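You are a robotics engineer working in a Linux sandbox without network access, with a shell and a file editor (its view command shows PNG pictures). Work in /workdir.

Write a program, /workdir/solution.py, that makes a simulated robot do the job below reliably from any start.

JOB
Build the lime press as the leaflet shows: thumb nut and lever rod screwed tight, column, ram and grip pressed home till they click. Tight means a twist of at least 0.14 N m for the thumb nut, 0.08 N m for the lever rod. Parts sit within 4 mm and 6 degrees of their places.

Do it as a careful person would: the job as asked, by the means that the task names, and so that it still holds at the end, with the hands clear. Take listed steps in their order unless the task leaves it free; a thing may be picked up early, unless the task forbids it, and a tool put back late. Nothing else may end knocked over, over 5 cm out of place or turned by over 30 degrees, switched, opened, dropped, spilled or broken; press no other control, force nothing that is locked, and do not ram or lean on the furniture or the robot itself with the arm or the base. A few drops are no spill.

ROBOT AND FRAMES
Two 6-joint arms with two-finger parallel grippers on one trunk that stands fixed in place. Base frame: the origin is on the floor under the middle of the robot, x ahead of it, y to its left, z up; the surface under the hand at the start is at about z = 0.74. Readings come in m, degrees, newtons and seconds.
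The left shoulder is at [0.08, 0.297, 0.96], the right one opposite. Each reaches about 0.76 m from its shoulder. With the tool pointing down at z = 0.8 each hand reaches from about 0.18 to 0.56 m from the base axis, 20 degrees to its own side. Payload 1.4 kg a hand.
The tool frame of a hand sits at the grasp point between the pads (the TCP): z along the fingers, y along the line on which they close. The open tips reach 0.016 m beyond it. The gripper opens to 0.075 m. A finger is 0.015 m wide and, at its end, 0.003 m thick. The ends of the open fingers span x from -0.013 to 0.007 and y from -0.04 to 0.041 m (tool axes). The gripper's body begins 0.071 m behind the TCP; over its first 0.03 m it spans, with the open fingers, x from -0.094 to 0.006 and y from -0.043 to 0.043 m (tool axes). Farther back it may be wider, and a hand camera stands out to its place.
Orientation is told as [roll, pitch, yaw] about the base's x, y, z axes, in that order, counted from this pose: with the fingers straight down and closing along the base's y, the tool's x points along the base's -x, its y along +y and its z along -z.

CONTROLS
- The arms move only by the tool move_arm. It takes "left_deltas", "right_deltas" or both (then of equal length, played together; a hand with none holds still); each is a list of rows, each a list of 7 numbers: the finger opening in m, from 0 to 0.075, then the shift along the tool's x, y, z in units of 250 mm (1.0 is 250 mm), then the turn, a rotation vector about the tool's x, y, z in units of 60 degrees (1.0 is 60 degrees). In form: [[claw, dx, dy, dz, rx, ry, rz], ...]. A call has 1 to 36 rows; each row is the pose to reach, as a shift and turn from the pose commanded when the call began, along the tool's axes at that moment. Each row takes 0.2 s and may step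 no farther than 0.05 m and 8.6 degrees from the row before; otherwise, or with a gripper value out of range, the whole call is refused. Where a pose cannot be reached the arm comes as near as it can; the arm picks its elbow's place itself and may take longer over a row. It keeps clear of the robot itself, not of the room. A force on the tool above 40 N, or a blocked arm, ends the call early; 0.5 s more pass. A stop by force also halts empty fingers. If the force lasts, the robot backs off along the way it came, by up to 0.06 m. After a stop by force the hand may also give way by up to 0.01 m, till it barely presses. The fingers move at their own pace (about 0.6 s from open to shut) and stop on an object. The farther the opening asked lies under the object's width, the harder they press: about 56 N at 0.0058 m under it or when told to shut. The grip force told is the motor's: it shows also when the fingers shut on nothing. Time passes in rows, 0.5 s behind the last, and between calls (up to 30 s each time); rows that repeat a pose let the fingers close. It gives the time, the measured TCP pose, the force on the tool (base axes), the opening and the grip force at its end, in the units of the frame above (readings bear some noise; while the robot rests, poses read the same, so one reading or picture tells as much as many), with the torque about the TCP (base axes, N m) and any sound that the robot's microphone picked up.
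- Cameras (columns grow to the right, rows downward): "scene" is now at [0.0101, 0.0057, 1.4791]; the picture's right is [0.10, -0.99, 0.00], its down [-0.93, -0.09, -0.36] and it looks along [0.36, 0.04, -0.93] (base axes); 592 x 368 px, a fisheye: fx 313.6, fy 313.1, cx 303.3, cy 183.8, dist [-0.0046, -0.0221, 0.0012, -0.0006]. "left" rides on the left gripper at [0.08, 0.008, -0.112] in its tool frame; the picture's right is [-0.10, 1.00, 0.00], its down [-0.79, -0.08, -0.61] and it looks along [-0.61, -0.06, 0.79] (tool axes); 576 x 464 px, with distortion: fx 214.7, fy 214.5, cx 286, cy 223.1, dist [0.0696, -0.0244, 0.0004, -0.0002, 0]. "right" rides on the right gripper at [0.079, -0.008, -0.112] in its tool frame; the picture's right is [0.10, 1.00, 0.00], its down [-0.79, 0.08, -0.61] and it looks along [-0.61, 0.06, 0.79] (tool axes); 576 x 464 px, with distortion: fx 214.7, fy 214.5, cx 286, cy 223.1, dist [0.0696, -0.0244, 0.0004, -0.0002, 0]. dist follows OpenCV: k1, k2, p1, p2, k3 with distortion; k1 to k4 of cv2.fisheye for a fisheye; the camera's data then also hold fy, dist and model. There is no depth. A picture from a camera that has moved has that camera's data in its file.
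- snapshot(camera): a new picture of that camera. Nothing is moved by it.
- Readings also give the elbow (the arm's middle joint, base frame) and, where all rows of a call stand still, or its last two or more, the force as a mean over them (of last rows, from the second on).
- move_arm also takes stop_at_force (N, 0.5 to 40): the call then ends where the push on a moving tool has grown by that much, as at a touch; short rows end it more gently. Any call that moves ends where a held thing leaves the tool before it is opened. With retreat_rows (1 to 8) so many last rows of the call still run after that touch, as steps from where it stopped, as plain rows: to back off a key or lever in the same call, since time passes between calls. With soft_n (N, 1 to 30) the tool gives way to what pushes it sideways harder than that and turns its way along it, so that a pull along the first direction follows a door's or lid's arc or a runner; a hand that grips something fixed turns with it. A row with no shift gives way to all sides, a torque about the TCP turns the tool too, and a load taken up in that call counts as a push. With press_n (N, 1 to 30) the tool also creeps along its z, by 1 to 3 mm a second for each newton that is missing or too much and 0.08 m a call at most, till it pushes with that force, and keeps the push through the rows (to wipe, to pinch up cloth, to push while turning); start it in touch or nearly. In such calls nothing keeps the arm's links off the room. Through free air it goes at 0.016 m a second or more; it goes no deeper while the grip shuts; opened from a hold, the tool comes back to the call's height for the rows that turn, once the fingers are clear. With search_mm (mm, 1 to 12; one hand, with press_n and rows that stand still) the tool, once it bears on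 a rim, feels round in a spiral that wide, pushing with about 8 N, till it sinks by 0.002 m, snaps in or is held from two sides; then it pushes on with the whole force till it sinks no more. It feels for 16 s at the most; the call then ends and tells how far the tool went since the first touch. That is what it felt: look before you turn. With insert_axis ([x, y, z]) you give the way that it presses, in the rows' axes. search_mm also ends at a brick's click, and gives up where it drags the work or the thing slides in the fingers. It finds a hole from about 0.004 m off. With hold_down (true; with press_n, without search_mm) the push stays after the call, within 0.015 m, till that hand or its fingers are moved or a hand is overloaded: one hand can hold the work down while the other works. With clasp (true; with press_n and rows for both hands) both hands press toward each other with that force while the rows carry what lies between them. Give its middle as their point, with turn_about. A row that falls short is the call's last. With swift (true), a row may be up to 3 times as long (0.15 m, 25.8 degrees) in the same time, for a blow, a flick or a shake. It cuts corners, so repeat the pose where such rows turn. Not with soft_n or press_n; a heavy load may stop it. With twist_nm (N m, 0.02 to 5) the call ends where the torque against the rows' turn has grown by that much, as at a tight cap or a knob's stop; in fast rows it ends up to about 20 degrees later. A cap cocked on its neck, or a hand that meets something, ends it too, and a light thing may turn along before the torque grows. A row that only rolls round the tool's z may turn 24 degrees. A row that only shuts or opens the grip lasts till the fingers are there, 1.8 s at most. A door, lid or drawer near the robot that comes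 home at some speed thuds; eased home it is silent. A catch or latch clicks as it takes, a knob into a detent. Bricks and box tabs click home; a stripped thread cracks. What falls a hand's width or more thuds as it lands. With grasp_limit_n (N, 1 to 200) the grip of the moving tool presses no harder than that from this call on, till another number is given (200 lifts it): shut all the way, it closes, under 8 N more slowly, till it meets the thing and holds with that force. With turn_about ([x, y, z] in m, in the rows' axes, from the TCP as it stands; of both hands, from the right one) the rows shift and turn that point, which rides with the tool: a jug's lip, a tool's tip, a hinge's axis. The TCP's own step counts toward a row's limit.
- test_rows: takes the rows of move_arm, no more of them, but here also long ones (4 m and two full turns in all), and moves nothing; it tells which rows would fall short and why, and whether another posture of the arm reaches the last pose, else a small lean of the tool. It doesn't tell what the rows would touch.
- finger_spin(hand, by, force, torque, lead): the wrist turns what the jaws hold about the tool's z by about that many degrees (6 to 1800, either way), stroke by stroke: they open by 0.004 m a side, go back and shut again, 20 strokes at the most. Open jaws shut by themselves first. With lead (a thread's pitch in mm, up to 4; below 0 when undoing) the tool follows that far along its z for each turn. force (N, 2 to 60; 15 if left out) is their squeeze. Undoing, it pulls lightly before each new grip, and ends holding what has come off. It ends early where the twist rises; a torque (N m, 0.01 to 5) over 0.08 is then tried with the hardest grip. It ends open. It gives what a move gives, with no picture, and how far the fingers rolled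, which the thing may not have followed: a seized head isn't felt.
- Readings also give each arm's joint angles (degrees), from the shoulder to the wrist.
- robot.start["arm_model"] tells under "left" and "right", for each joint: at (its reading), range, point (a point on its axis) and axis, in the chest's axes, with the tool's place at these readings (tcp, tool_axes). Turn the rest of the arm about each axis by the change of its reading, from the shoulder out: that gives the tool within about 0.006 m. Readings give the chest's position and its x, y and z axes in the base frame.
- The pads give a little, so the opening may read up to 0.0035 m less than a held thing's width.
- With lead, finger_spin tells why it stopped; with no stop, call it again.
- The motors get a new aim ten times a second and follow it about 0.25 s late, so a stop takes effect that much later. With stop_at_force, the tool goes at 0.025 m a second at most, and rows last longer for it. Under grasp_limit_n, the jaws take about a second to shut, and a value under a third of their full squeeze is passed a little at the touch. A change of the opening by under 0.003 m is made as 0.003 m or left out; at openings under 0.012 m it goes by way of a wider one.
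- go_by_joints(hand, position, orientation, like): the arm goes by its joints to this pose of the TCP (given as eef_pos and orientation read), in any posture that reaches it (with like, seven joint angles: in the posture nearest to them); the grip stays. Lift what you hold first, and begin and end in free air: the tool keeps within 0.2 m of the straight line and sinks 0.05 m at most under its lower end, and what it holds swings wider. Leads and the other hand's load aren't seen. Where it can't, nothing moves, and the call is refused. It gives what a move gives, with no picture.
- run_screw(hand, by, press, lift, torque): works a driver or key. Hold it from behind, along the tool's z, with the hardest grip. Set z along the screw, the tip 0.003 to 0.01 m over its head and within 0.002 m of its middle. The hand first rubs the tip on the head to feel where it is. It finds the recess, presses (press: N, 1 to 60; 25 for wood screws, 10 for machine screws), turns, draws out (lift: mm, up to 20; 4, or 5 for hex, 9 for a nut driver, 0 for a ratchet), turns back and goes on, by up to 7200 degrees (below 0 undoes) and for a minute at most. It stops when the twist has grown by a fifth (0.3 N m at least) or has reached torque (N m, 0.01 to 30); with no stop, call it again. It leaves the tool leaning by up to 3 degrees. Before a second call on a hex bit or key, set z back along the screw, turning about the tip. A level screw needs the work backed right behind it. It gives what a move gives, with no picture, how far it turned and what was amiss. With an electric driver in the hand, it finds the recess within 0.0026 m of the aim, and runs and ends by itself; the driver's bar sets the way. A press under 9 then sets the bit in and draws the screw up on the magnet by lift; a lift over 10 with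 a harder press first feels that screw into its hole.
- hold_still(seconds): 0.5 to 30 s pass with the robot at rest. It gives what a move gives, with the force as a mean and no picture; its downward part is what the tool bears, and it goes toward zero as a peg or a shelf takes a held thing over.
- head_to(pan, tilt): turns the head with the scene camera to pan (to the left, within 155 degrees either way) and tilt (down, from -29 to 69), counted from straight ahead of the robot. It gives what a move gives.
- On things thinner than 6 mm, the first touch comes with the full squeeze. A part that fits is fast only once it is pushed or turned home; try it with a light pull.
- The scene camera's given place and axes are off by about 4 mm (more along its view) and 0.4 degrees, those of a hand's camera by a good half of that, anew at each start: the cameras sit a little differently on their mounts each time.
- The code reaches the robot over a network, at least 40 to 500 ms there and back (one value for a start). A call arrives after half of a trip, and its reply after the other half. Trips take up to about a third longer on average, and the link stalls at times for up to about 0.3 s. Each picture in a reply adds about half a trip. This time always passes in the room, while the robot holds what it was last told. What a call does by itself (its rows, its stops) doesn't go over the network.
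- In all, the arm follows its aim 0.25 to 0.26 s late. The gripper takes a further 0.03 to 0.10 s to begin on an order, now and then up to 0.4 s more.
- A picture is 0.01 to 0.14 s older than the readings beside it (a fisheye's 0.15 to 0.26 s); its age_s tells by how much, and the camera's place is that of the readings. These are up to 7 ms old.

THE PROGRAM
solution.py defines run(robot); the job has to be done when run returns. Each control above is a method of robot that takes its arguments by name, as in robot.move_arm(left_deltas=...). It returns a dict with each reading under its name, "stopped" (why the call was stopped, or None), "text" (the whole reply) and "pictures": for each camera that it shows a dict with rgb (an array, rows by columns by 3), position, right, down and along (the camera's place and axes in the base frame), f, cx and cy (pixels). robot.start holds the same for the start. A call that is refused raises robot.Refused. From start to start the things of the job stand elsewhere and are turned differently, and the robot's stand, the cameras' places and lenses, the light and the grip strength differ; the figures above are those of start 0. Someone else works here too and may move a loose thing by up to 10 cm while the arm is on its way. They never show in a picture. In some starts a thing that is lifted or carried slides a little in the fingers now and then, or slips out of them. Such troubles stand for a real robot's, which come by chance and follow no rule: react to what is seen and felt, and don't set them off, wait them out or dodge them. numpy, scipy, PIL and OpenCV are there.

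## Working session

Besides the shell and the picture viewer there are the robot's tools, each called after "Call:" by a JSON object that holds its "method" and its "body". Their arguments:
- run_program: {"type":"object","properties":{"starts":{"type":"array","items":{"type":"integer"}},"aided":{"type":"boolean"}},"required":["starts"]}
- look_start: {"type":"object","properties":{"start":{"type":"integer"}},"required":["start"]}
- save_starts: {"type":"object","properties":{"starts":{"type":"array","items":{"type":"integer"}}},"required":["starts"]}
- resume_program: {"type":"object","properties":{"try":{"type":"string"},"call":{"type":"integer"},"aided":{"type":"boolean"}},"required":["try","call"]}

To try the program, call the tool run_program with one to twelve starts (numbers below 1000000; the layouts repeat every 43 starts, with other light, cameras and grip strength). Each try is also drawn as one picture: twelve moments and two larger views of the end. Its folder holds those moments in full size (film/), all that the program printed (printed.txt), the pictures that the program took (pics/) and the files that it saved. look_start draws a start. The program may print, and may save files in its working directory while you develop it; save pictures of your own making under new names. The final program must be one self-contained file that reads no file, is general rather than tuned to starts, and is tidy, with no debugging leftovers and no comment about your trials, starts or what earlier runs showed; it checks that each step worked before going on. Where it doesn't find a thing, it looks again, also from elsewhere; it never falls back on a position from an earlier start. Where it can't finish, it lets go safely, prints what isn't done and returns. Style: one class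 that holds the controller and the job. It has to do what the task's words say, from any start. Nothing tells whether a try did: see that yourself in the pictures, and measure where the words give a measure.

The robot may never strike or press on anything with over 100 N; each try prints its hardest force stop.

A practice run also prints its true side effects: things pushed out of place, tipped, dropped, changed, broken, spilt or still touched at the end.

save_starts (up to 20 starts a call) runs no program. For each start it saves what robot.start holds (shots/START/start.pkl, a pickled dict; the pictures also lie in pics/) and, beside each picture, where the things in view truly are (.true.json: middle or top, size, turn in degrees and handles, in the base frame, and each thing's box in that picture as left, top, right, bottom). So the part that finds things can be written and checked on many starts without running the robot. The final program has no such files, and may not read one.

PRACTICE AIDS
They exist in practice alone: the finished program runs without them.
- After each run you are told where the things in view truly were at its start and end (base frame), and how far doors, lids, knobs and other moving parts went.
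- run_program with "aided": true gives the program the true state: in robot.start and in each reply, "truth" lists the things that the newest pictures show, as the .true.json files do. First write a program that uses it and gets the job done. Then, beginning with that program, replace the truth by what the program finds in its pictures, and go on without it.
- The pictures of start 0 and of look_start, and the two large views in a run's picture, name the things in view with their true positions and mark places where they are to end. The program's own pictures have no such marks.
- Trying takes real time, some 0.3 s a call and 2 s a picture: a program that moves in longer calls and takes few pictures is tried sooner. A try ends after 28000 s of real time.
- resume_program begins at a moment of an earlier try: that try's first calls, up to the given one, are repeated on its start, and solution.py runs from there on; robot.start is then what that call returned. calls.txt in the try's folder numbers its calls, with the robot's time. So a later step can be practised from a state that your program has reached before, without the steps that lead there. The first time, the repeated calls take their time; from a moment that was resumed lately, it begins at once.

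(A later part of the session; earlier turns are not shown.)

```bash
cd /workdir; cat src/a_geo.py src/d_job.py
```

```text
"""Builds the lime press with two soft arms, guided by the head and hand cameras.

Poses are 4 x 4 matrices in metres; shapes are written in millimetres. A part's
origin is the middle of its underside, and its x points from the cup to the column.
"""
import contextlib
import functools
import itertools
import re
from types import SimpleNamespace as Record

import cv2
import numpy as np
from scipy.linalg import block_diag
from scipy.ndimage import binary_fill_holes, gaussian_filter1d, maximum_filter1d, uniform_filter1d
from scipy.spatial import ConvexHull, cKDTree
from scipy.spatial.transform import Rotation

MM = 0.001
DEG = np.pi / 180
TABLE = 0.74
UP = np.array([0.0, 0.0, 1.0])
HANDS = ("left", "right")


# ------------------------------------------------------------------ poses

def rotation(v):
    """Matrix of a rotation vector."""
    return cv2.Rodrigues(np.array(v, float))[0]


def pose(xyz=(0, 0, 0), rot=None):
    T = np.eye(4)
    T[:3, 3] = xyz
    if rot is not None:
        T[:3, :3] = rot
    return T


def upright(x, y, z, yaw=0.0):
    return pose((x, y, z), rotation((0, 0, yaw)))


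def twist(v):
    return pose(v[:3], rotation(v[3:]))


def untwist(T):
    return np.r_[T[:3, 3], Rotation.from_matrix(T[:3, :3]).as_rotvec()]


def inv(T):
    return pose(-T[:3, :3].T @ T[:3, 3], T[:3, :3].T)


def apply(T, points):
    return np.asarray(points) @ T[:3, :3].T + T[:3, 3]


def shifted(T, step):
    return pose(T[:3, 3] + step, T[:3, :3])


def raised(T, height):
    """Poses moved up by a height; next to the trunk, they also move away from it."""
    T = T.copy()
    T[..., 0, 3] += height * np.clip((0.22 - T[..., 0, 3]) / 0.1, 0, 0.3)
    T[..., 2, 3] += height
    return T


def adjoint(T):
    """Carries a twist from the frame of T into the frame that T is given in."""
    R = T[:3, :3]
    return np.block([[R, np.cross(T[:3, 3], R.T).T], [np.zeros((3, 3)), R]])


def yaw_of(T):
    return np.arctan2(T[1, 0] - T[0, 1], T[0, 0] + T[1, 1])


def tilt_of(T):
    return np.arccos(np.clip(T[2, 2], -1, 1))


def level(T):
    return upright(*T[:3, 3], yaw_of(T))


def wrap(angle, period=2 * np.pi):
    return (angle + period / 2) % period - period / 2


def norm(v):
    return np.linalg.norm(v, axis=-1)


def spread(mm, deg):
    """Covariance of a twist from its standard deviations."""
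    return np.diag(np.r_[np.ones(3) * mm * MM, np.ones(3) * deg * DEG] ** 2)


def carried(cov, T):
    """A covariance of twists of the frame T, in the frame that T is given in."""
    return adjoint(T) @ cov @ adjoint(T).T


def nudged(T, frame, step):
    """A pose moved along with a twist of another frame."""
    return twist(untwist(frame @ twist(step) @ inv(frame) @ T))


def tool_pose(point, azimuth, pitch):
    """The tool at a point, leaning by pitch from straight down toward azimuth."""
    return pose(point, rotation((0, 0, azimuth)) @ rotation((0, np.pi - pitch, 0)))


# ------------------------------------------------------------------ the arm

AXES = (2, 1, 1, 1, 0, 2)
LINKS = np.array([(20, 0, 0), (0, 0, 264), (-60, 0, 245), (0, 0, 74), (0, 0, 0), (44, 0, 166.3)]) * MM
LOW = np.array([-145, -88, 2, -88, -88, -118]) * DEG
HIGH = np.array([145, 118, 175, 88, 88, 118]) * DEG
STIFFNESS = np.array([80.0, 80, 80, 10, 10, 10])
MASSES = np.array([0.0, 1.2, 1.0, 0.5, 0.4, 0.6])


def chain(q):
    """Frames of the six joints and of the tool, seen from the shoulder; q may hold many postures."""
    q = np.asarray(q)
    frames = np.zeros(q.shape[:-1] + (7, 4, 4))
    T = np.eye(4)
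    for j, axis in enumerate(AXES):
        a, b = (axis + 1) % 3, (axis + 2) % 3
        turn = np.zeros(q.shape[:-1] + (4, 4)) + np.eye(4)
        turn[..., a, a] = turn[..., b, b] = np.cos(q[..., j])
        turn[..., b, a] = np.sin(q[..., j])
        turn[..., a, b] = -turn[..., b, a]
        frames[..., j, :, :] = T = T @ turn
        T = T @ pose(LINKS[j])
    frames[..., 6, :, :] = T
    return frames


def joint_axes(frames):
    return np.stack([frames[..., j, :3, axis] for j, axis in enumerate(AXES)], -2)


def jacobian(q):
    frames = chain(q)
    axes = joint_axes(frames)
    return np.vstack([np.cross(axes, frames[6, :3, 3] - frames[:6, :3, 3]).T, axes.T])


def weight_torque(q):
    """What the arm's own weight does to each joint."""
    frames = chain(q)
    points = frames[..., :3, 3]
    middles = (points[..., :6, :] + points[..., 1:, :]) / 2
    beyond = np.triu(np.ones((6, 6))) * MASSES
    lever = beyond @ middles - beyond.sum(1)[:, None] * points[..., :6, :]
    return (np.cross(lever, -9.81 * UP) * joint_axes(frames)).sum(-1)


def posture(T):
    """Joint angles (elbow up) for tool poses seen from the shoulder; NaN where out of reach."""
    R = T[..., :3, :3]
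    wrist = T[..., :3, 3] - R @ LINKS[5]
    swing = np.arctan2(wrist[..., 1], wrist[..., 0])
    c, s = np.cos(swing)[..., None], np.sin(swing)[..., None]
    out, across = c * R[..., 0, :] + s * R[..., 1, :], c * R[..., 1, :] - s * R[..., 0, :]
    lean = np.pi + np.arctan2(-out[..., 2], -R[..., 2, 2])
    x = norm(wrist[..., :2]) - LINKS[0, 0] - LINKS[3, 2] * np.sin(lean)
    z = wrist[..., 2] - LINKS[3, 2] * np.cos(lean)
    upper, fore = norm(LINKS[1]), norm(LINKS[2])
    cosine = (x * x + z * z - upper ** 2 - fore ** 2) / (2 * upper * fore)
    bend = np.arccos(np.where(np.abs(cosine) <= 1, cosine, np.nan))
    shoulder = np.arctan2(x, z) - np.arctan2(fore * np.sin(bend), upper + fore * np.cos(bend))
    elbow = bend - np.arctan2(LINKS[2, 0], LINKS[2, 2])
    return np.stack([swing, shoulder, elbow, lean - shoulder - elbow,
                     -np.arcsin(np.clip(across[..., 2], -1, 1)), np.arctan2(across[..., 0], across[..., 1])], -1)


def leeway(q):
    """Angle left to the nearest joint end, a stretched elbow or a wrist over the shoulder."""
    room = np.minimum(q - LOW, HIGH - q).min(-1)
    wrist = norm(chain(np.nan_to_num(q))[..., 5, :2, 3])
    return np.nan_to_num(np.minimum(np.minimum(room, q[..., 2] - 24 * DEG), (wrist - 0.07) * 5), nan=-1)


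# ------------------------------------------------------------------ the job

MATERIAL = {"base": "green", "holder": "brown", "ring arm": "green", "gear head": "green", "sleeve": "black",
            "grip": "black",
            **dict.fromkeys(("column", "cup", "funnel", "strainer", "dome", "nut", "ram", "rod"), "steel")}
# The share of its edges by which a thing is known where it is expected, and the score that ends a search.
RECOGNISED = {"steel": 0.27, "brown": 0.33, "green": 0.38, "black": 0.48}
SURE = {"steel": 0.75, "brown": 0.75, "green": 0.88, "black": 0.85}
# Odds for a part to lie upside down: some look alike both ways, and the nut then shows few of its edges.
UPTURNED = {"sleeve": -1, "strainer": -1, "nut": 0.25}
# The things on which a part of each material can be made out if it has fallen there.
BACKDROPS = {"steel": {"holder", "base"}, "green": {"holder"}, "black": {"base"}}
LOOSE = ("holder", "ring arm", "gear head", "sleeve", "grip", "cup", "strainer", "dome", "nut")


def part(mate, seat, clear, entry, symmetry, grasps, squeeze=40, weight=0.9, catch=0, thread=0, tight=0):
    """mate: what it goes into or onto. seat: its place on the base. clear, entry: how far above that place it is
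    free, and meets its mate. symmetry: the ways in which it fits (0: round). grasps: (x, y, z, least z of
    the fingers, width, depth on the pads). All in mm; squeeze and weight in N."""
    return Record(mate=mate, seat=pose(np.array(seat) * MM), clear=clear * MM, entry=entry * MM, symmetry=symmetry,
                  grasps=np.array(grasps) * MM, squeeze=squeeze, weight=weight, catch=catch * MM,
                  thread=thread * MM, tight=tight)


PARTS = {
    "column": part("base", (50, 0, 20), 28, 28, 4, [(0, 0, z, 0, 18, 2) for z in (150, 135, 120)], 40, 1.8, catch=5),
    "cup": part("base", (-25, 0, 20), 6.2, 6.2, 0, [(0, 0, 40, 0, 51, 4)], 25),
    "ring arm": part("column", (50, 0, 100), 118, 104, 1, [(0, 0, 23, 0, 32, 13), (-32, 0, 5, 2.5, 22, 12)], 60),
    "funnel": part("ring arm", (-25, 0, 81), 28, 11, 0, [(0, 0, 34, 31.5, 57, 9)], 25),
    "strainer": part("funnel", (-25, 0, 114.4), 6.3, 6.3, 0, [(0, 0, 11, 8, 57, 9)], 25),
    "dome": part("strainer", (-24.4, 0, 118.4), 22, 7.4, 0, [(0, 0, 34, 31, 19, 9), (0, 0, 10, 4, 46.5, 9)]),
    "sleeve": part("column", (50, 0, 134), 84, 70, 4, [(0, 0, 25, 0, 26, 7)]),
    "gear head": part("column", (50, 0, 172), 46, 32, 1, [(0, 0, 20, 0, 31.4, 6), (-41, -10, 19, 11, 54, 7)], 60),
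    "nut": part("column", (50, 0, 204.3), 14, 14, 0, [(0, 0, 8, 4, 26.5, 8)], thread=7.5, tight=0.14),
    "ram": part("gear head", (-25, 0, 146), 58, 58, 0, [(0, 0, 78, 70, 18, 7)], catch=5),
    "rod": part("gear head", (10, -26, 184.3), 18, 18, 0, [(0, 0, 46, 0, 16, 5)], thread=2.5, tight=0.08),
    "grip": part("rod", (10, -26, 240.3), 42, 42, 0, [(0, 0, 30, 0, 23.3, 9)], catch=8),
}
LIFT = 0.055
LEAD = 1.25 * MM / (2 * np.pi)
PITCHES = (-45, -38, -30, -22, -12, 0, 15, 25, 35, 45, 55, 65, 78, 90, 105, 120)
FROM_BELOW = tuple(range(135, 301, 15))
# Where a part cannot be taken squarely, the fingers may come to it tilted and turned by so much.
SKEWS = list(itertools.product((0, -12, 12, -24, 24), (0, -12, 12, -24, 24, -34, 34)))
POOR = -1.5
SOCKETS = {"column": 0.04, "funnel": 0.012, "ram": 0.026, "rod": 0.022}
IN_HOLDER = {"column": pose((-0.072, 0, 0.014)), "funnel": pose((-0.006, 0, 0.024)), "ram": pose((0.048, 0, 0.014)),
             "rod": pose((0.088, 0, 0.014))}
TRUNK = shape([box(120, 88, 795, 860, 40, y) for y in range(-352, 353, 176)] + [cone(60, 60, 860, 1560, -30)]
              + [cone(55, 55, 860, 990, 80, y) for y in (-297, 297)])
# The head's camera places the table within some millimetres, so the trunk may be that much nearer to it.
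NEAREST_TRUNK = TRUNK, pose((7 * MM, 0, 2 * MM))
OPEN = 0.075
FRICTION = np.array([0.3, 0.85, 0.85, 0.6, 0.45, 0.45]) * DEG
PLAY = np.array([0.14, 0, 0, 0, 0.05, 0.03]) * DEG
GIVE = np.array([0.15, 0.1, 0.1, 0.8, 0.6, 0.3]) * DEG
# An arm's calibration: twist of the shoulder, joint offsets, flex per torque of three joints, twist of the tool.
USUAL = np.r_[np.zeros(4), -0.8 * DEG, np.zeros(7), np.array([0.05, 0.04, 0.15]) * DEG, np.zeros(6)]
DOUBT = np.r_[np.array([11, 7, 5]) * MM, np.array([0.3, 0.5, 0.6, 0.6, 0.6, 0.9, 2.8, 2.5, 2.5]) * DEG,
              np.array([0.015, 0.02, 0.12]) * DEG, np.full(3, 1.2 * MM), np.full(3, 0.3 * DEG)]
JITTER = spread(0.5, 0.13)
IDLE_TWIST = 0.055
TOUCH = 4.0
NEIGHBOURS = shape([box(300, 200, 0, 90, 50, 680), box(150, 200, 0, 300, 300, 750)])
SLID = spread(np.array([3.5, 0.6, 3.5]), np.array([1, 6, 1]))
SEAT_PLAY = np.r_[np.full(3, 1.5 * MM), np.array([2, 2, 2.5]) * DEG]
IN_HAND = spread(np.array([1.2, 0.6, 1.2]), np.array([0.5, 1.2, 0.5]))


class Trouble(Exception):
    """A step did not work out."""


class PressBuilder:
    def __init__(self, robot):
        self.robot = robot
        self.reply = robot.start
        self.random = np.random.default_rng(0)
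        self.arms = {side: self.make_arm(side) for side in HANDS}
        self.things = {}
        self.lost = set()
        self.doubtful = set()
        self.handled = set()
        self.bench = None
        self.clutter = []
        self.racked = dict(IN_HOLDER)
        self.built = {}
        self.mishaps = []
        self.unscrewed = {name: spec.thread for name, spec in PARTS.items()}
        self.snapped = False

    # -------------------------------------------------------------- knowing where the arms are

    def make_arm(self, side):
        start = self.robot.start
        joints = np.array(start["arm_model"][side]["point"]) + start["chest position"]
        arm = Record(side=side, shoulder=pose((*joints[0, :2], joints[1, 2])), calibration=USUAL.copy(),
                     cov=np.diag(DOUBT ** 2), sightings=[], friction=FRICTION.copy(), bias=np.zeros(6),
                     heading=np.zeros(6), opening=OPEN, held=None, fingers=np.eye(4), trim=np.eye(4),
                     watching=False, anchored=False)
        arm.q = arm.aim = self.read_joints(arm)
        arm.mount = inv(self.read_tool(side)) @ make_view(start["pictures"][side]).pose
        return arm

    def read_tool(self, side):
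        turn = Rotation.from_euler("xyz", self.reply[side + "_orientation"], degrees=True)
        return pose(self.reply[side + "_eef_pos"], turn.as_matrix() @ np.diag([-1.0, 1.0, -1.0]))

    def read_joints(self, arm):
        return posture(inv(arm.shoulder) @ self.read_tool(arm.side))

    def width(self, arm):
        return self.reply[arm.side + "_gripper_width"]

    def links(self, arm, q, calibration):
        bent = q + calibration[6:12] + weight_torque(q) * np.r_[0, calibration[12:15], 0, 0]
        return arm.shoulder @ twist(calibration[:6]) @ chain(bent)

    def tool(self, arm, q=None, calibration=None):
        """Where the tool truly is at these joint angles."""
        c = arm.calibration if calibration is None else calibration
        return self.links(arm, arm.q if q is None else q, c)[..., 6, :, :] @ twist(c[15:]) @ arm.trim

    def solve(self, arm, tools):
        """The joint angles at which the tool truly has these poses."""
        c = arm.calibration
        q = posture(inv(arm.shoulder @ twist(c[:6])) @ tools @ inv(twist(c[15:]) @ arm.trim)) - c[6:12]
        return q - weight_torque(q) * np.r_[0, c[12:15], 0, 0]

    def camera(self, arm):
        """The hand camera's true pose in the tool frame."""
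        return inv(arm.fingers) @ arm.mount

    def sensitivity(self, arm, q, frame):
        """Twists of the tool, in frame, for each number of the calibration."""
        back = np.linalg.inv(self.tool(arm, q)) @ frame
        change = np.array([inv(frame) @ self.tool(arm, q, arm.calibration + 1e-6 * unit) @ back
                           for unit in np.eye(len(USUAL))])
        return np.moveaxis(change[..., [0, 1, 2, 2, 0, 1], [3, 3, 3, 1, 2, 0]], 0, -1) / 1e-6

    def doubt(self, arm, frame, touching=False):
        """Covariance of the tool's pose as a twist of frame; a touch bends the arm unseen by the motors."""
        slope = self.sensitivity(arm, arm.q, frame)
        cov = slope @ arm.cov @ slope.T + carried(JITTER, inv(frame) @ self.tool(arm))
        if touching:
            give = adjoint(inv(frame) @ pose(self.tool(arm)[:3, 3])) @ jacobian(arm.q) * GIVE
            cov = cov + give @ give.T
        return cov

    def recalibrate(self, arm):
        """Fits the arm's calibration to all the tool poses that its camera has measured."""
        for _ in range(4):
            info, pull = np.diag(DOUBT ** -2), (USUAL - arm.calibration) / DOUBT ** 2
            for q, tool, weight in arm.sightings:
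                error = -untwist(inv(tool) @ self.tool(arm, q))
                slope = self.sensitivity(arm, q, tool)
                weight = weight / (1 + error @ weight @ error / 30) if len(arm.sightings) > 4 else weight
                info, pull = info + slope.T @ weight @ slope, pull + slope.T @ weight @ error
< truncated lines 350-443 >
...ll a point that rides with it is on the arc that the shoulder dips along."""
        point = goal[:3, 3] if point is None else point
        rider, lead = inv(goal) @ pose(point), 0.7 * arm.friction + PLAY
        for _ in range(9):
            if self.strain(arm) > TOUCH:
                return
            error = -untwist(pose(-point) @ self.tool(arm) @ rider)
            slope = adjoint(pose(self.tool(arm)[:3, 3] - point)) @ jacobian(arm.q)
            weights = np.diag(1 / np.array([within, within, 1.6 * MM, 0.7 * DEG, 0.7 * DEG, 0.8 * DEG]))
            weights[:2, 2] = -slope[:2, 1] / slope[2, 1] / within
            error, slope = weights @ error, weights @ slope
            if max(norm(error[:2]), np.abs(error[2:]).max()) < 1:
                break
            reluctance = np.diag([12.0, 6, 12, 1, 1, 2]) / DEG ** 2
            change = np.linalg.solve(slope.T @ slope + reluctance, slope.T @ error)
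            wanted = np.abs(change) > np.array([0.12, 0.12, 0.12, 0.03, 0.03, 0.15]) * DEG
            change[wanted] = np.linalg.solve((slope.T @ slope + reluctance)[np.ix_(wanted, wanted)],
                                             (slope.T @ error)[wanted])
            heading = np.where(wanted, np.sign(change), arm.heading)
            aim = arm.aim + wanted * change + (heading - arm.heading) * lead
            arm.heading, lead = heading, np.where(heading * arm.heading < 0, 0.7 * lead, lead)
            self.send(arm, [aim])
        extra = arm.aim - self.holding(arm, arm.q) - arm.heading * (arm.friction + PLAY)
        arm.bias += np.clip(0.5 * extra, -DEG / 3, DEG / 3)

    def dipped(self, q, depth):
        """The posture in which the shoulder alone has lowered the tool by depth."""
        return q - np.eye(6)[1] * depth / jacobian(q)[2, 1]

    def set_fingers(self, arm, opening, **options):
        """Opens the fingers, or shuts them till they press."""
        arm.opening = opening
        for _ in range(3):
            self.send(arm, [arm.aim] * 2, **options)
            if abs(self.width(arm) - opening) < 3 * MM or not opening and self.reply[arm.side + "_gripper_force"] > 15:
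                break

    # -------------------------------------------------------------- keeping clear

    def bodies(self, names=None):
        return [(SHAPES[name], T) for name, T in self.things.items() if names is None or name in names]

    def balls(self, arm, q, opening, load=None, calibration=None):
        """Centres (by posture) and radii of balls that cover the arm, its hand and a (shape, pose) load."""
        hand = hand_balls(round(opening, 3))
        if load:
            hand = np.vstack([hand, np.c_[apply(load[1], load[0].skin), np.zeros(len(load[0].skin))]])
        calibration = arm.calibration if calibration is None else calibration
        tools = self.tool(arm, q, calibration)
        links = np.einsum("nkij,kj->nki", self.links(arm, q, calibration)[:, LINK_BALLS[:, 0].astype(int), :3],
                          np.c_[LINK_BALLS[:, 1:4] * MM, np.ones(len(LINK_BALLS))])
        centres = hand[:, :3] @ tools[:, :3, :3].transpose(0, 2, 1) + tools[:, None, :3, 3]
        return np.concatenate([centres, links], 1), np.r_[hand[:, 3], LINK_BALLS[:, 4] * MM]

    def load(self, arm):
        return arm.held and (SHAPES[arm.held.name], arm.held.pose)

    def clearance(self, arm, q, opening=None, load=None, without=(), table=True, alone=False):
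        """Least distance, up to 5 cm, from everything else in each of these postures.

        The robot guards its trunk by its motors' angles, for open fingers and with a margin; that counts too.
        """
        centres, radii = self.balls(arm, q, OPEN, calibration=0 * USUAL)
        gaps = [least_gap(centres, radii + 5 * MM, [(TRUNK, np.eye(4))])]
        centres, radii = self.balls(arm, q, self.width(arm) if opening is None else opening, load)
        bodies = [*self.bodies(set(self.things) - set(without)), *self.clutter, NEAREST_TRUNK]
        gaps.append(least_gap(centres, radii, bodies))
        if table:
            gaps.append((centres[..., 2] - TABLE - radii).min(1))
        if not alone:
            partner = self.other(arm)
            others, sizes = self.balls(partner, partner.q[None], self.width(partner), self.load(partner))
            for big in (sizes > 0.03, sizes <= 0.03):
                apart = cKDTree(others[0][big]).query(centres, distance_upper_bound=0.16)[0]
                gaps.append((apart - sizes[big].max() - radii - 0.01).min(1))
        return np.min(gaps, 0)

    def joint_line(self, start, goal):
        """Postures from start to goal, close enough for one row each."""
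        tools = chain(np.linspace(start, goal, 9))[:, 6]
        length = max(norm(np.diff(tools[:, :3, 3], axis=0)).sum() / 0.028, np.abs(goal - start).max() / (5 * DEG))
        return np.linspace(start, goal, 2 + int(length))[1:]

    def route(self, arm, goal):
        """A clear path of joint angles to the goal: the direct one, or the shortest detour found."""
        start, load = arm.q, self.load(arm)
        ends = np.array([start, goal])
        tight, tips = 0.8 * self.clearance(arm, ends, load=load) - 2 * MM, chain(ends)[:, 6, :3, 3]

        def slack(postures, margin):
            """Clearance beyond the margin, which is less near a tight start or goal."""
            away = norm(chain(postures)[:, 6, None, :3, 3] - tips)
            return self.clearance(arm, postures, load=load) - np.minimum(margin, (tight + 0.2 * away).min(1))

        def through(stops, margin):
            path = np.vstack([self.joint_line(a, b) for a, b in zip((start, *stops), (*stops, goal))])
            clear = leeway(path).min() > min(0, leeway(start)) - DEG and all(
                slack(path[k::4], margin).min() > 0 for k in range(min(4, len(path))))
            return path if clear else None

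        path = through((), 0.032)
        for margin, scatter in itertools.product((0.032, 0.018), (0.03, 0.05, 0.08, 0.12, 0.16, 0.22)):
            if path is not None:
                break
            share = np.tile([[0.0], [1.0]], (100, 1)) + self.random.normal(0, 0.3, (200, 1))
            tools = self.tool(arm, start + np.clip(share, 0, 1) * (goal - start))
            tools[:, :3, 3] += scatter * (self.random.normal(0, 0.7, (200, 3)) + (-0.2, 0, 0.7))
            tools = np.array([T @ twist(np.r_[0, 0, 0, self.random.normal(0, 2 * scatter, 3)]) for T in tools])
            stops = self.solve(arm, tools)
            good = leeway(stops) > 0
            good[good] = slack(stops[good], margin) > 0.004
            detours = [(stop,) for stop in stops[good]]
            detours += list(zip(stops[0::2][good[0::2]], stops[1::2][good[1::2]]))
            detours.sort(key=lambda way: norm(np.diff([start, *way, goal], axis=0) * [2, 2, 2, 1, 1, 0.5]).sum())
            path = next((found for way in detours[:60] if (found := through(way, margin)) is not None), None)
        if path is None:
            raise Trouble(f"no clear way for the {arm.side} arm")
        gaps = self.clearance(arm, np.vstack([start, path]), load=load)
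        rows = np.ceil(0.044 / np.maximum(np.minimum(gaps[1:], gaps[:-1]), 0.015)).astype(int)
        return np.vstack([np.linspace(a, b, count + 1)[1:] for a, b, count in zip([start, *path], path, rows)])

    def travel(self, arm, goal):
        """Goes round all obstacles to a tool pose."""
        arm.trim, arm.watching = np.eye(4), False
        q = self.solve(arm, goal)
        if leeway(q) < -DEG:
            raise Trouble(f"the {arm.side} arm cannot reach that far")
        path = self.route(arm, q)
        last = path[-2] if len(path) > 1 else arm.q
        self.drive(arm, np.vstack([path[:-1], last + (q - last) * np.array([[0.55], [0.85], [1]])]), learn=True)
        if not arm.anchored:
            self.anchor(arm)

    def park(self, arm):
        """Draws the arm back to its own side, out of the way and of the head camera's view."""
        side = 1 if arm.side == "left" else -1
        goal = tool_pose((0.2, side * 0.56, 1.04), side * 55 * DEG, 35 * DEG)
        if norm(self.tool(arm)[:3, 3] - goal[:3, 3]) > 0.03:
            self.travel(arm, goal)

    # -------------------------------------------------------------- looking

    def look(self, arm):
        """A picture from a hand's camera, with the camera's true pose and the hands blocked out."""
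        view = make_view(self.robot.snapshot(camera=arm.side)["pictures"][arm.side])
        read = posture(inv(arm.shoulder) @ view.pose @ inv(arm.mount))
        arm.q = np.clip(arm.q, read - PLAY, read + PLAY)
        view.arm, view.pose = arm, self.tool(arm) @ self.camera(arm)
        for each in self.arms.values():
            block_out_hand(view, self.tool(each), self.width(each))
        return view

    def find_fingers(self, arm, picture):
        """Measures how the fingers sit before the hand's camera."""
        view = make_view(picture)
        view.pose = arm.mount
        seen = fit(view, [(finger_outline(self.width(arm)), np.eye(4))], np.eye(4),
                   spread(np.array([2, 2, 3.2]), 0.2))
        if seen.share > 0.5:
            arm.fingers = twist(seen.step)
        return seen.share > 0.5

    def places(self):
        """Where everything is, held things too."""
        return {**self.things, **{arm.held.name: self.tool(arm) @ arm.held.pose
                                  for arm in self.arms.values() if arm.held}}

    def fit_things(self, view, names, frame, cov, places=None):
        places = places or self.places()
        others = [(SHAPES[name], T) for name, T in places.items() if name not in names and name in SHAPES]
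        return fit(view, [(SHAPES[name], places[name]) for name in names], frame, cov, [*others, NEAREST_TRUNK])

    def measure(self, views, frame, doubts, touching=None):
        """Corrects the poses of parts, and of the hands that look, against the rest of the press.

        doubts holds a covariance for each part, as a twist of frame. The result holds the corrected places,
        the doubts that are left, the fits of each part in all views, and which parts were recognised.
        """
        cameras = [view.arm for view in views]
        keys = [arm.side for arm in cameras] + list(doubts)
        riders = {**dict.fromkeys(self.racked, "holder"), **{arm.held.name: arm.side for arm in cameras if arm.held}}
        moves = {key: np.kron([other in (key, riders.get(key)) for other in keys], np.eye(6)) for key in keys}
        cov = block_diag(*(self.doubt(arm, frame, arm is touching) for arm in cameras), *doubts.values())
        places = {**self.places(), **{arm.side: self.tool(arm) for arm in cameras}}
        fits, found = {name: [] for name in ("base", *doubts)}, set()
        for view, name in itertools.product(views, fits):
            mix = moves.get(name, 0) - moves[view.arm.side]
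            view.pose = places[view.arm.side] @ self.camera(view.arm)
            error = (2.5 if riders.get(name) == view.arm.side else 0.9) * MM
            prior = mix @ cov @ mix.T + range_doubt(view, SHAPES[name], places[name], frame, error)
            names = [each for each in self.group(name) if each == name or each not in doubts]
            seen = self.fit_things(view, names, frame, prior, places)
            fits[name].append(seen)
            if seen.share > 0.27 and seen.count >= 25:
                found.add(name)
                gain = cov @ mix.T @ np.linalg.inv(prior)
                cov = cov - gain @ (prior - np.linalg.inv(seen.info + np.linalg.inv(prior))) @ gain.T
                places.update({key: nudged(places[key], frame, moves[key] @ gain @ seen.step) for key in keys})
        left = {key: cov[6 * k:6 * k + 6, 6 * k:6 * k + 6] for k, key in enumerate(keys)}
        return Record(places={key: places[key] for key in keys}, doubts=left, fits=fits, found=found)

    def believe(self, places):
        """Takes over the measured poses of hands and parts."""
        for side, arm in self.arms.items():
            if side in places:
                arm.trim = twist(untwist(arm.trim @ inv(self.tool(arm)) @ places[side]))
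            if arm.held and arm.held.name in places:
                arm.held.pose = inv(self.tool(arm)) @ places[arm.held.name]
        for name, T in places.items():
            if name in self.things:
                self.note(name, self.within_play(name, T) if name in self.built else T)

    def within_play(self, name, T):
        """The nearest pose that a part can have in its seat."""
        seat = self.things["base"] @ PARTS[name].seat
        return seat @ twist(np.clip(untwist(inv(seat) @ T), -SEAT_PLAY, SEAT_PLAY))

    def viewpoints(self, arm, point, distances, pitches, rolls=(0,)):
        """Reachable postures in which the hand's camera has a free view of a point."""
        tools = []
        for azimuth, pitch, roll, far in itertools.product(range(-120, 121, 15), pitches, rolls, distances):
            turn = tool_pose((0, 0, 0), azimuth * DEG, pitch * DEG) @ upright(0, 0, 0, roll * DEG)
            tools.append(shifted(turn, point - apply(turn, arm.mount[:3, 3] + far * np.array([-0.26, 0, 0.966]))))
        q = self.solve(arm, np.array(tools))
        q = q[leeway(q) > 6 * DEG]
        return q[self.clearance(arm, q, OPEN) > 0.035] if len(q) else q

    def calibrate(self, arm):
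        """Looks at the base from where the arm's errors are least known; gives the pictures."""
        base, taken = self.things["base"], []
        choices = self.viewpoints(arm, apply(base, (0, 0, 0.02)), (0.24, 0.33), (0, 15, 30, 45), (-60, 0, 60))
        while len(arm.sightings) < 7:
            if not len(choices) or len(taken) > 14:
                raise Trouble(f"the {arm.side} hand's camera does not find the base")
            slopes = self.sensitivity(arm, choices, base) / np.sqrt(np.diag(JITTER))[:, None]
            unknown = np.einsum("nij,jk,nik->n", slopes, arm.cov, slopes)
            best = np.argmax(unknown) if arm.sightings else np.argmin(norm(choices - choices.mean(0)))
            q, choices = choices[best], np.delete(choices, best, 0)
            try:
                self.travel(arm, self.tool(arm, q))
            except Trouble:
                continue
            view, cov = self.look(arm), self.doubt(arm, base)
            taken.append((view, arm.q))
            seen = self.fit_things(view, ["base"], base, cov)
            if seen.share > 0.35 and seen.count > 150:
                held_back = np.linalg.solve(seen.info + 0.02 * np.linalg.inv(cov), np.linalg.solve(cov, seen.step))
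                tool = base @ inv(twist(seen.step + held_back)) @ inv(base) @ self.tool(arm)
                noise = carried(np.linalg.inv(seen.info), inv(tool) @ base) + JITTER
                arm.sightings.append((arm.q, tool, np.linalg.inv(noise)))
                self.recalibrate(arm)
        for view, q in taken:
            view.pose = self.tool(arm, q) @ self.camera(arm)
        return [view for view, _ in taken]
```

```bash
cd /workdir; sed -n 158,258p src/d_job.py
```

```text
                slope = self.sensitivity(arm, q, tool)
                weight = weight / (1 + error @ weight @ error / 30) if len(arm.sightings) > 4 else weight
                info, pull = info + slope.T @ weight @ slope, pull + slope.T @ weight @ error
            arm.cov = np.linalg.inv(info)
            arm.calibration = arm.calibration + arm.cov @ pull

    # -------------------------------------------------------------- moving

    def other(self, arm):
        return self.arms["right" if arm.side == "left" else "left"]

    def take_reply(self, reply):
        self.reply = reply
        self.snapped |= "snap" in reply["text"]
        for arm in self.arms.values():
            read = self.read_joints(arm)
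            arm.q = np.clip(arm.q, read - PLAY, read + PLAY)

    def anchor(self, arm):
        """Commands the pose that the arm has, so that the rows start from a known one."""
        side, arm.aim, arm.heading, arm.anchored = arm.side, self.read_joints(arm), np.zeros(6), False
        with contextlib.suppress(self.robot.Refused):
            self.take_reply(self.robot.go_by_joints(hand=side, position=self.reply[side + "_eef_pos"],
                                                    orientation=self.reply[side + "_orientation"],
                                                    like=self.reply[side + "_joint angles"]))
            arm.anchored = True

    def send(self, arm, aims, **options):
        """Commands these joint angles in turn."""
        steps, last = [], arm.aim
        for aim in aims:
            change = untwist(inv(chain(last)[6]) @ chain(aim)[6])
            count = 1 + int(max(norm(change[:3]) / 0.04, norm(change[3:]) / (7 * DEG)))
            steps += list(np.linspace(last, aim, count + 1)[1:])
            last = aim
        for first in range(0, len(steps), 36):
            batch = np.array(steps[first:first + 36])
            rows = [[float(arm.opening), *(untwist(T) / np.repeat([0.25, 60 * DEG], 3)).tolist()]
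                    for T in inv(chain(arm.aim)[6]) @ chain(batch)[:, 6]]
            self.take_reply(self.robot.move_arm(**{arm.side + "_deltas": rows}, **options))
            arm.aim = batch[-1]
            text = self.reply["text"]
            why = self.reply["stopped"] or "leant" in text and "it touched something"
            if why or "out of reach" in text:
                self.anchor(arm)
                if why or any(float(short) > 0.006 for short in re.findall(r"short by ([\d.]+) m", text)):
                    raise Trouble(f"the {arm.side} arm fell short: {why or 'a pose was out of reach'}")

    def push(self, arm, force, q, point=(0, 0, 0)):
        """What to add to the joints' aims for a downward force through a point of the held part."""
        lever = chain(q)[6, :3, :3] @ apply(arm.held.pose, point)
        return jacobian(q).T @ np.r_[-force * UP, np.cross(lever, -force * UP)] / STIFFNESS

    def holding(self, arm, q):
        """The aim that would keep the arm and its load in this posture if the joints had no friction."""
        if not arm.held or arm.opening:
            return q + arm.bias
        return q + arm.bias - self.push(arm, PARTS[arm.held.name].weight, q, SHAPES[arm.held.name].middle)

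    def strain(self, arm):
        """The force with which the tool bears on something, from how far the joints trail their aims."""
        lag, slack, root = arm.aim - self.holding(arm, arm.q), arm.friction + PLAY, np.sqrt(STIFFNESS)
        return norm(np.linalg.pinv((jacobian(arm.q)[:3] / root).T) @ ((lag - np.clip(lag, -slack, slack)) * root))

    def drive(self, arm, path, push=0, learn=False, **options):
        """Follows a path of joint angles, leading each joint by its friction; push is added to the aims."""
        aims, last = [], arm.q
        for q in path:
            moving = np.abs(q - last) > 0.04 * DEG
            arm.heading = np.where(moving, np.sign(q - last), arm.heading)
            last = np.where(moving, q, last)
            aims.append(self.holding(arm, q) + arm.heading * (arm.friction + PLAY))
        aims, before = list(np.array(aims) + push), arm.q
        if len(path) > 3:
            arm.q = path[-1] - 3 * PLAY * arm.heading
        self.send(arm, aims + aims[-1:], **options)
        if learn and self.strain(arm) < TOUCH:
            moved = np.abs(arm.q - (path[-4] if len(path) > 3 else before)) > 0.3 * DEG
            short = np.clip(path[-1] - arm.q, -DEG, DEG) * moved
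            arm.bias += 0.4 * short
            arm.friction = np.clip(arm.friction + 0.15 * short * arm.heading, 0.3 * FRICTION, 2.5 * FRICTION)

    def straight(self, arm, start, goal, step=0.01):
        """Joint angles along a straight move of the tool."""
        shift, turn = goal[:3, 3] - start[:3, 3], untwist(inv(start) @ goal)[3:]
        count = 1 + int(max(norm(shift) / step, norm(turn) / (step * 5)))
        path = self.solve(arm, np.array([shifted(start, shift * k) @ twist(np.r_[0, 0, 0, turn * k])
                                         for k in np.arange(1, count + 1) / count]))
        if leeway(path).min() < -1 * DEG:
            raise Trouble(f"the {arm.side} arm cannot reach that far")
        return path

    def slide(self, arm, goal, step=0.01, **options):
        self.drive(arm, self.straight(arm, self.tool(arm), goal, step), **options)

    def settle(self, arm, goal, point=None, within=0.5 * MM):
        """Trims the tool's pose till a point that rides with it is on the arc that the shoulder dips along."""
        point = goal[:3, 3] if point is None else point
        rider, lead = inv(goal) @ pose(point), 0.7 * arm.friction + PLAY
        for _ in range(9):
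            if self.strain(arm) > TOUCH:
```

```bash
cd /workdir; sed -n 1,345p src/e_job.py
```

```text
    # -------------------------------------------------------------- choosing how to hold a part

    def holds(self, name):
        """The ways to hold a part, each with the tool's pose in the part's frame; a lying part takes shallow ones."""
        spec, found, lying = PARTS[name], [], tilt_of(self.things[name]) > 0.3
        grasps = [(*each[:5], depth * MM) for each in spec.grasps for depth in (9, 12.5)] if lying else spec.grasps
        for (k, (x, y, z, floor, width, depth)), pitch, azimuth in itertools.product(
                enumerate(grasps), PITCHES + FROM_BELOW * int(lying), range(0, 360, 90 if spec.symmetry else 15)):
            tool = tool_pose((x, y, z), azimuth * DEG, pitch * DEG) @ pose((MM, 0, -depth))
            tool[2, 3] += max(0, floor - apply(tool, finger_slices(0)[0, 0])[:, 2].min())
            if fits_in_hand(SHAPES[name], tool, width + 0.002):
                found.append(Record(tool=tool, square=tool, width=width, slack=5.5 * MM, cost=0.05 * k + 4 * abs(x),
                                    opening=min(OPEN, width + 0.02), kind=(k, pitch, azimuth * (spec.symmetry == 1))))
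        return found + (self.end_holds(name) if lying else [])

    def end_holds(self, name):
        """The ways to hold a short part by its two ends, which serve to move it on the table."""
        length, symmetry, found = SHAPES[name].size[2], PARTS[name].symmetry, []
        for side, azimuth in itertools.product((90, -90), range(0, 360, 15)):
            tool = upright(0, 0, length / 2, azimuth * DEG) @ pose(rot=rotation((side * DEG, 0, 0)))
            tool = tool @ pose((MM, 0, -10 * MM))
            if length < 0.06 and fits_in_hand(SHAPES[name], tool, length + 0.002):
                found.append(Record(tool=tool, square=tool, width=length, slack=3 * MM + 0.15 * length, cost=1.1,
                                    opening=min(OPEN, length + 0.02),
                                    kind=(side, symmetry and azimuth % (360 // symmetry))))
        return found

    def askew(self, name, holds, skews):
        """The holds with the tool tilted and turned; the part lines up with the fingers as they shut."""
        up, found = self.things[name][2, :3], []
        holds = [hold for hold in holds if abs(up @ hold.tool[:3, 1]) < 0.45 and up @ hold.tool[:3, 2] < 0.3]
        for hold, (tilt, turn) in itertools.product(holds, skews):
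            pivot, size = apply(hold.tool, (0, 0, 8 * MM)), np.hypot(1.5 * tilt, turn)
            skew = rotation(turn * DEG * up) @ rotation(tilt * DEG * np.cross(up, hold.tool[:3, 1]))
            grasp = Record(**vars(hold))
            grasp.tool, grasp.cost = pose(pivot, skew) @ pose(-pivot) @ hold.tool, hold.cost + size / 20
            grasp.opening = min(OPEN, hold.opening + 0.4 * MM * size)
            if fits_in_hand(SHAPES[name], grasp.tool, grasp.opening - 0.008):
                found.append(grasp)
        return found

    def rate(self, arm, name, holds, place, lift):
        """How well each hold can reach a part at this place from above; minus infinity if it cannot."""
        tools = np.repeat(place @ np.reshape([hold.tool for hold in holds], (-1, 1, 4, 4)), 4, 1)
        tools = raised(tools, lift * np.array([0, 0.3, 0.6, 1]))
        sensible = (np.abs(tools[:, 0, 2, 1]) < 0.45) & (tools[:, 0, 2, 2] < 0.3)
        room, scores = np.full((2, len(holds)), -np.inf)
        room[sensible] = leeway(self.solve(arm, tools[sensible])).min(1)
        for opening in {hold.opening for hold in holds}:
            good = (room > 3 * DEG) & np.array([hold.opening == opening for hold in holds])
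            if good.any():
                q = self.solve(arm, tools[good])
                gap = self.clearance(arm, q.reshape(-1, 6), opening, without=[name], table=False, alone=True)
                gap = gap.reshape(-1, 4).min(1)
                centres, radii = self.balls(arm, q[:, 0], OPEN)
                over = centres[..., 2] - TABLE - np.where(radii > 7.5 * MM, 8 * MM, MM) - radii
                cramped = np.maximum(3 * MM - gap, -2 * over.min(1)) / MM
                worth = np.minimum(room[good] / (25 * DEG), 1) + np.minimum(gap / 0.02, 1)
                scores[good] = np.select([cramped < 0, cramped < 6], [worth, worth - 3 - 0.5 * cramped], -np.inf)
        lean = np.arctan2(-tools[:, 0, 2, 0], -tools[:, 0, 2, 2]) / DEG
        for side, tool in self.mishaps:
            alike = np.einsum("nij,ij->n", tools[:, 0, :3, :3], tool[:3, :3]) > 1 + 2 * np.cos(25 * DEG)
            scores -= 0.5 * (side == arm.side) * alike * (norm(tools[:, 0, :3, 3] - tool[:3, 3]) < 0.1)
        return scores - np.abs(lean - 25) / 90 - 2 * np.abs(tools[:, 0, 2, 1]) - [hold.cost for hold in holds]

    def seat(self, name):
        """Where a part belongs, given where its mate has come to sit."""
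        spec = PARTS[name]
        if spec.mate not in self.built:
            return self.things["base"] @ spec.seat
        return self.things[spec.mate] @ inv(PARTS[spec.mate].seat) @ spec.seat

    def dropped_in(self, name):
        """Where a part comes to rest if it is let go in its mate."""
        return self.seat(name) @ pose((PARTS[name].catch * (not self.snapped) + max(0, self.unscrewed[name])) * UP)

    def ratings(self, name, holds, place, lift=LIFT):
        return [self.rate(arm, name, holds, place, lift) for arm in self.arms.values()]

    def pair(self, grasps, takes, holds, gives):
        """The best arm for a move and its holds at both ends, from their ratings."""
        best = Record(score=-np.inf, stop=None)
        for arm, first, second in zip(self.arms.values(), takes, gives):
            best_of_kind = {holds[k].kind: k for k in np.argsort(second)}
            for take in np.flatnonzero(np.isfinite(first)):
                give = best_of_kind[grasps[take].kind]
                score = first[take] + second[give] + min(first[take], second[give])
                if score > best.score:
                    best = Record(score=score, stop=None, arm=arm, take=grasps[take], give=holds[give])
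        return best

    def free_spots(self, name):
        """Places on the table with room around them, the best first."""
        base = self.things["base"]
        spots = bench_grid(self.bench, 0.03)[2:-2, 2:-2].reshape(-1, 3) + 0.005 * UP
        spots = spots[(spots[:, 0] > 0.27) & (spots[:, 0] < 0.52)]
        bodies = self.bodies(set(self.things) - {name}) + self.clutter
        room = np.min([distance(form.solids, apply(inv(T), spots)) for form, T in bodies], 0)
        worth = np.minimum(room, 0.14) - 0.15 * norm(spots[:, :2] - (0.36, np.clip(base[1, 3], -0.05, 0.05)))
        chosen = []
        for k in np.argsort(-worth):
            if room[k] > norm(SHAPES[name].size[:2]) / 2 + 0.015 and all(norm(spots[k] - s) > 0.08 for s in chosen):
                chosen.append(spots[k])
        return chosen[:8]

    def lift(self, name):
        """How far a part has to rise to be well clear of what it stands in."""
        return 0.045 + SOCKETS[name] if name in self.racked else LIFT

    def foreseen(self, name, holds, place, lift=LIFT):
        """The ratings of holds as they will be at a part's turn, with the parts before it built in."""
        things = self.things
        before = itertools.takewhile(lambda other: other != name, PARTS)
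        self.things = {**things, **{other: self.seat(other) for other in before if other not in self.built}}
        ratings = self.ratings(name, holds, place, lift)
        self.things = things
        return ratings

    def stops(self, name):
        """Poses on the table in which to let go of a part, with those that it tips into: as it is, or more upright."""
        form, symmetry, source = SHAPES[name], PARTS[name].symmetry, self.things[name]
        downs = [(-source[2, :3], -source[2, :3])]
        for rest in resting_poses(form, symmetry)[name in (*IN_HOLDER, "grip"):]:
            if 0.3 < tilt_of(source) - tilt_of(rest) < 3:
                downs += [(down, -rest[2, :3]) for down in slants(form, -rest[2, :3], -source[2, :3])]
        turns = range(0, 360 if tilt_of(source) > 0.3 else 360 // symmetry if symmetry else 1, 30)
        places = [upright(*spot[:2], 0, turn * DEG) for spot in self.free_spots(name) for turn in turns]
        return [Record(pose=T @ laid(form, down), rest=T @ laid(form, rest), cost=1.5 + 4 * norm(down - rest))
                for T in places for down, rest in downs]

    def onward(self, name, holds, gives):
        """The ratings of holds at the seat, raised for those that reach a stop from where it can be reached."""
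        ratings = [gives]
        for stop in self.stops(name):
            score = self.pair(holds, self.foreseen(name, holds, stop.rest), holds, gives).score - stop.cost
            if np.isfinite(score):
                ratings.append(np.minimum(self.ratings(name, holds, stop.pose), score / 2) - 1.2)
        return np.max(ratings, 0)

    def way(self, name, grasps, takes, holds, gives, best):
        """The best move, or a better one that leads to a stop on the table."""
        kinds = {grasps[k].kind for k in np.nonzero(np.isfinite(takes))[1]}
        usable = [hold for hold in holds if hold.kind in kinds]
        for stop in self.stops(name) if best.score < 2.6 and usable and name not in self.racked else ():
            first = self.pair(grasps, takes, usable, self.ratings(name, usable, stop.pose))
            if first.score + 1 - stop.cost > best.score:
                then = self.pair(holds, self.foreseen(name, holds, stop.rest), holds, gives)
                first.score, first.stop = min(first.score + 1, then.score) - stop.cost, stop
                best = max(best, first, key=lambda way: way.score)
        return best

    def plan(self, name, early=False):
        """How to move a part next: to its seat, or else to a place on the table from where that can be done.

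        early plans for a part whose turn has not come, and gives None if it can stay where it is till then.
        """
        holds, source = self.holds(name), self.things[name]
        gives = self.foreseen(name, holds, self.seat(name), PARTS[name].clear + 0.025)
        if name == "column":  # It can slide far in the fingers, so height to spare is worth having.
            gives = np.maximum(np.array(gives) - 0.6, self.ratings(name, holds, self.seat(name), 0.105))
        for skews in (SKEWS[:1], SKEWS):
            grasps = self.askew(name, holds, skews)
            takes = self.foreseen(name, grasps, source, self.lift(name))
            direct = self.pair(grasps, takes, holds, gives)
            if early and np.max(takes, initial=0) > 1:
                return None
            if early:
                best = self.way(name, grasps, self.ratings(name, grasps, source), holds, gives, direct)
                return best if best.stop and best.score > POOR else None
            best = self.way(name, grasps, takes, holds, gives, direct)
            if best.score > POOR or name in self.racked:
                return best
        return self.way(name, grasps, takes, holds, self.onward(name, holds, gives), best)

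    # -------------------------------------------------------------- taking a part

    def grasp(self, arm, name, hold):
        """Comes down on a part from above and shuts the fingers on it."""
        goal = self.things[name] @ hold.tool
        self.handled.add(name)
        self.slide(arm, raised(goal, LIFT - 0.01))
        self.slide(arm, raised(goal, MM), learn=True)
        self.settle(arm, goal, within=0.8 * MM)
        if self.strain(arm) > TOUCH and norm((self.tool(arm) - goal)[:3, 3]) > 3.5 * MM:
            raise self.lose(name, f"the fingers do not get round the {name}")
        self.set_fingers(arm, 0.0, grasp_limit_n=PARTS[name].squeeze)
        if not -hold.slack < self.width(arm) - hold.width < 3.5 * MM:
            if self.width(arm) < 3 * MM and name not in self.racked:
                del self.things[name]
            raise self.lose(name, f"the fingers missed the {name}")
        source = self.things.pop(name)
        taken = twist(untwist(inv(self.tool(arm)) @ goal) * [1, 0, 1, 0, 1, 0]) @ inv(hold.square)
        arm.held = Record(name=name, pose=taken, taken=taken, cov=IN_HAND, width=self.width(arm), source=source,
                          posture=arm.q, lift=self.lift(name), racked=self.racked.pop(name, None), troubles=0)
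        deep = PARTS[name].entry - 4 * MM
        arm.held.entered = self.is_over_seat(arm) and self.height(arm) < deep > 8 * MM

    def lookout(self, arm, name, hover):
        """The tool's pose over a part, moved out as far as its camera needs to see the part past the trunk."""
        tools = np.array([shifted(hover, (x, 0, 0)) for x in (0, 0.02, 0.04, 0.06)])
        skin, q = apply(inv(NEAREST_TRUNK[1]) @ self.things[name], SHAPES[name].skin), self.solve(arm, tools)
        eyes = (inv(NEAREST_TRUNK[1]) @ tools @ arm.mount)[:, :3, 3]
        shown = [1 - hidden(TRUNK.solids, skin, eye).mean() for eye in eyes]
        usable = leeway(q) > 3 * DEG
        usable[usable] = self.clearance(arm, q[usable], arm.opening) > 0.008
        return tools[np.argmax(np.minimum(shown, 0.85) * np.r_[1, usable[1:]])]

    def take(self, name, plan):
        """Picks a part up as planned; does not if a close look shows it elsewhere, or if it slides in a first hold."""
        arm, expected, first = plan.arm, self.things[name] @ plan.take.tool, name not in self.handled
        self.park(self.other(arm))
        arm.opening = plan.take.opening
        self.travel(arm, self.lookout(arm, name, raised(expected, LIFT)))
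        self.sight_part(arm, name)
        change = untwist(inv(expected) @ self.things[name] @ plan.take.tool)
        if norm(change[:3]) > 12 * MM or norm(change[3:]) > 7 * DEG:
            return False
        self.grasp(arm, name, plan.take)
        held = arm.held
        if held.entered:
            return True
        held.pose = held.taken = held.taken @ plan.take.square @ inv(plan.give.tool)
        self.raise_load(arm, held.source[2, 3] + held.lift)
        if first and held.racked is None and norm((held.pose - held.taken)[:3, 3]) > 0.012:
            self.put_back(arm)
            return False
        return True

    def raise_load(self, arm, level):
        """Lifts the held part straight up till a look shows it at this level."""
        for _ in range(3):
            rise = level - (self.tool(arm) @ arm.held.pose)[2, 3]
            if rise < 0.01:
                break
            self.slide(arm, raised(self.tool(arm), rise), learn=True)
            seen = self.check_hold(arm, [self.look(arm)], {})
            if seen.slid:
                arm.held.pose, arm.held.cov = seen.pose, 0.3 * SLID
        arm.held.width = self.width(arm)

    def check_hold(self, arm, views, doubts, touching=False):
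        """Measures the held part as it was and as if it had slid in the fingers; gives the likeliest result."""
        held, tool = arm.held, self.tool(arm)
        name, before, trust = held.name, held.pose, 0.15 if len(views) == 1 else 0.05
        sinking = tool[:3, :3].T @ -UP * (1, 0, 1)
        guesses = [(before, held.cov + 0.15 * IN_HAND, trust), (held.taken, IN_HAND, 0.6 * trust)]
        guesses += [(shifted(before, depth * sinking), SLID, 0) for depth in np.arange(0, 0.05, 0.008)
                    if is_pinched(SHAPES[name], shifted(before, (depth - 4 * MM) * sinking), self.width(arm))]
        results = []
        for held.pose, cov, bonus in guesses:
            seen = self.measure(views, tool, {name: cov, **doubts}, arm if touching else None)
            seen.pose, seen.slid = inv(seen.places[arm.side]) @ seen.places[name], not bonus
            results.append(seen)
            seen.worth = np.mean([(this.share + this.across) / 2 * min(1, 1.3 * this.count / max(first.count, 1))
                                  for this, first in zip(seen.fits[name], results[0].fits[name])])
            off = (seen.places[name] - self.seat(name))[:3, 3]
            sunk = norm(off[:2]) < 0.015 and off[2] < -3 * MM
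            possible = seen.worth > 0.35 and not sunk and is_pinched(SHAPES[name], seen.pose, self.width(arm))
            seen.rank = seen.worth + bonus if bonus or possible else 0
        held.pose = before
        return max(results, key=lambda seen: seen.rank)

    def back_off(self, arm, far):
        """Moves the hand up, or else back along its fingers, as steeply as the arm reaches."""
        tool = self.tool(arm)
        ways = np.linspace((raised(tool, 1) - tool)[:3, 3], -tool[:3, 2], 4)
        goals = np.array([shifted(tool, far * way / norm(way)) for way in ways])
        self.slide(arm, goals[np.argmax(np.minimum(leeway(self.solve(arm, goals)), 0))])

    def release(self, arm, place, lift=LIFT):
        """Lets go of the held part, which is at this place, and rises."""
        held, arm.held = arm.held, None
        self.things[held.name] = place
        self.set_fingers(arm, min(OPEN, held.width + 0.018))
        self.back_off(arm, lift)

    def put_down(self, arm, goal, place, lift=LIFT):
        """Lowers the tool toward a pose till the held part stands at its place, and lets go."""
        self.travel(arm, raised(goal, lift))
        self.slide(arm, raised(goal, lift - 0.02), learn=True)
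        self.settle(arm, raised(goal, lift - 0.02), within=MM)
        for height in np.arange(lift - 0.025, -0.008, -0.005):
            self.slide(arm, raised(goal, height), 0.003)
            if self.strain(arm) > 0.75 * TOUCH:
                break
        self.press(arm, 0)
        self.release(arm, place)

    def put_back(self, arm):
        """Sets the held part down where it was taken."""
        held, arm.trim = arm.held, np.eye(4)
        self.park(self.other(arm))
        slip = np.eye(4) if held.racked is None else held.taken @ inv(held.pose)
        self.put_down(arm, self.tool(arm, held.posture) @ slip, held.source, held.lift)
        if held.racked is not None:
            self.racked[held.name] = held.racked

    def fetch(self, name, early=False):
        """Takes a part in a hold that also reaches its seat, setting it down and taking it anew if need be."""
        for arm in self.arms.values():
            if arm.held:
                self.put_back(arm)
        for _ in range(6):
            if self.carrier(name) in self.lost:
                self.search(self.carrier(name))
            plan = self.plan(name, early)
            if plan is None:
                return None
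            if not np.isfinite(plan.score):
                raise self.lose(name, f"neither hand can bring the {name} to its place")
            leaning = not self.is_on_table(name, self.things[name])
            if self.take(name, plan):
                if plan.stop is None:
                    return plan.arm
                self.put_down(plan.arm, plan.stop.pose @ inv(plan.arm.held.pose), plan.stop.rest)
                if leaning or not np.allclose(plan.stop.pose, plan.stop.rest):
                    self.lost.add(name)
        raise Trouble(f"the {name} cannot be brought into a good hold")

    # -------------------------------------------------------------- fitting a part

    def watch(self, watcher, point):
        """Brings the free hand's camera to a new place from where it sees a point across the other's view."""
        arm = self.other(watcher)
        choices = self.viewpoints(watcher, point, (0.2, 0.25, 0.31, 0.38), (35, 50, 65))
        if not len(choices):
            return
        eyes = (self.tool(watcher, choices) @ watcher.mount)[:, :3, 3] - point
        own = (self.tool(arm) @ arm.mount)[:3, 3] - point
        worth = np.abs(eyes[:, 0] * own[1] - eyes[:, 1] * own[0]) / norm(eyes) ** 1.5 / norm(own[:2])
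        stack = point + np.linspace(0, 0.03, 4)[:, None] * UP
        for k, eye in enumerate(eyes + point):
            covered = [hidden(form.solids, apply(inv(T), stack), apply(inv(T), eye), 4 * MM)
                       for form, T in self.bodies() if distance(form.solids, apply(inv(T), point)) > 0.012]
            worth[k] *= (1 - 0.7 * np.any(covered, 0).mean()) * min(1, norm(choices[k] - watcher.q) / (20 * DEG))
        watcher.opening = OPEN
        for k in np.argsort(-worth)[:3]:
            try:
                self.travel(watcher, self.tool(watcher, choices[k]))
                watcher.watching = True
                return
            except Trouble:
                continue
```

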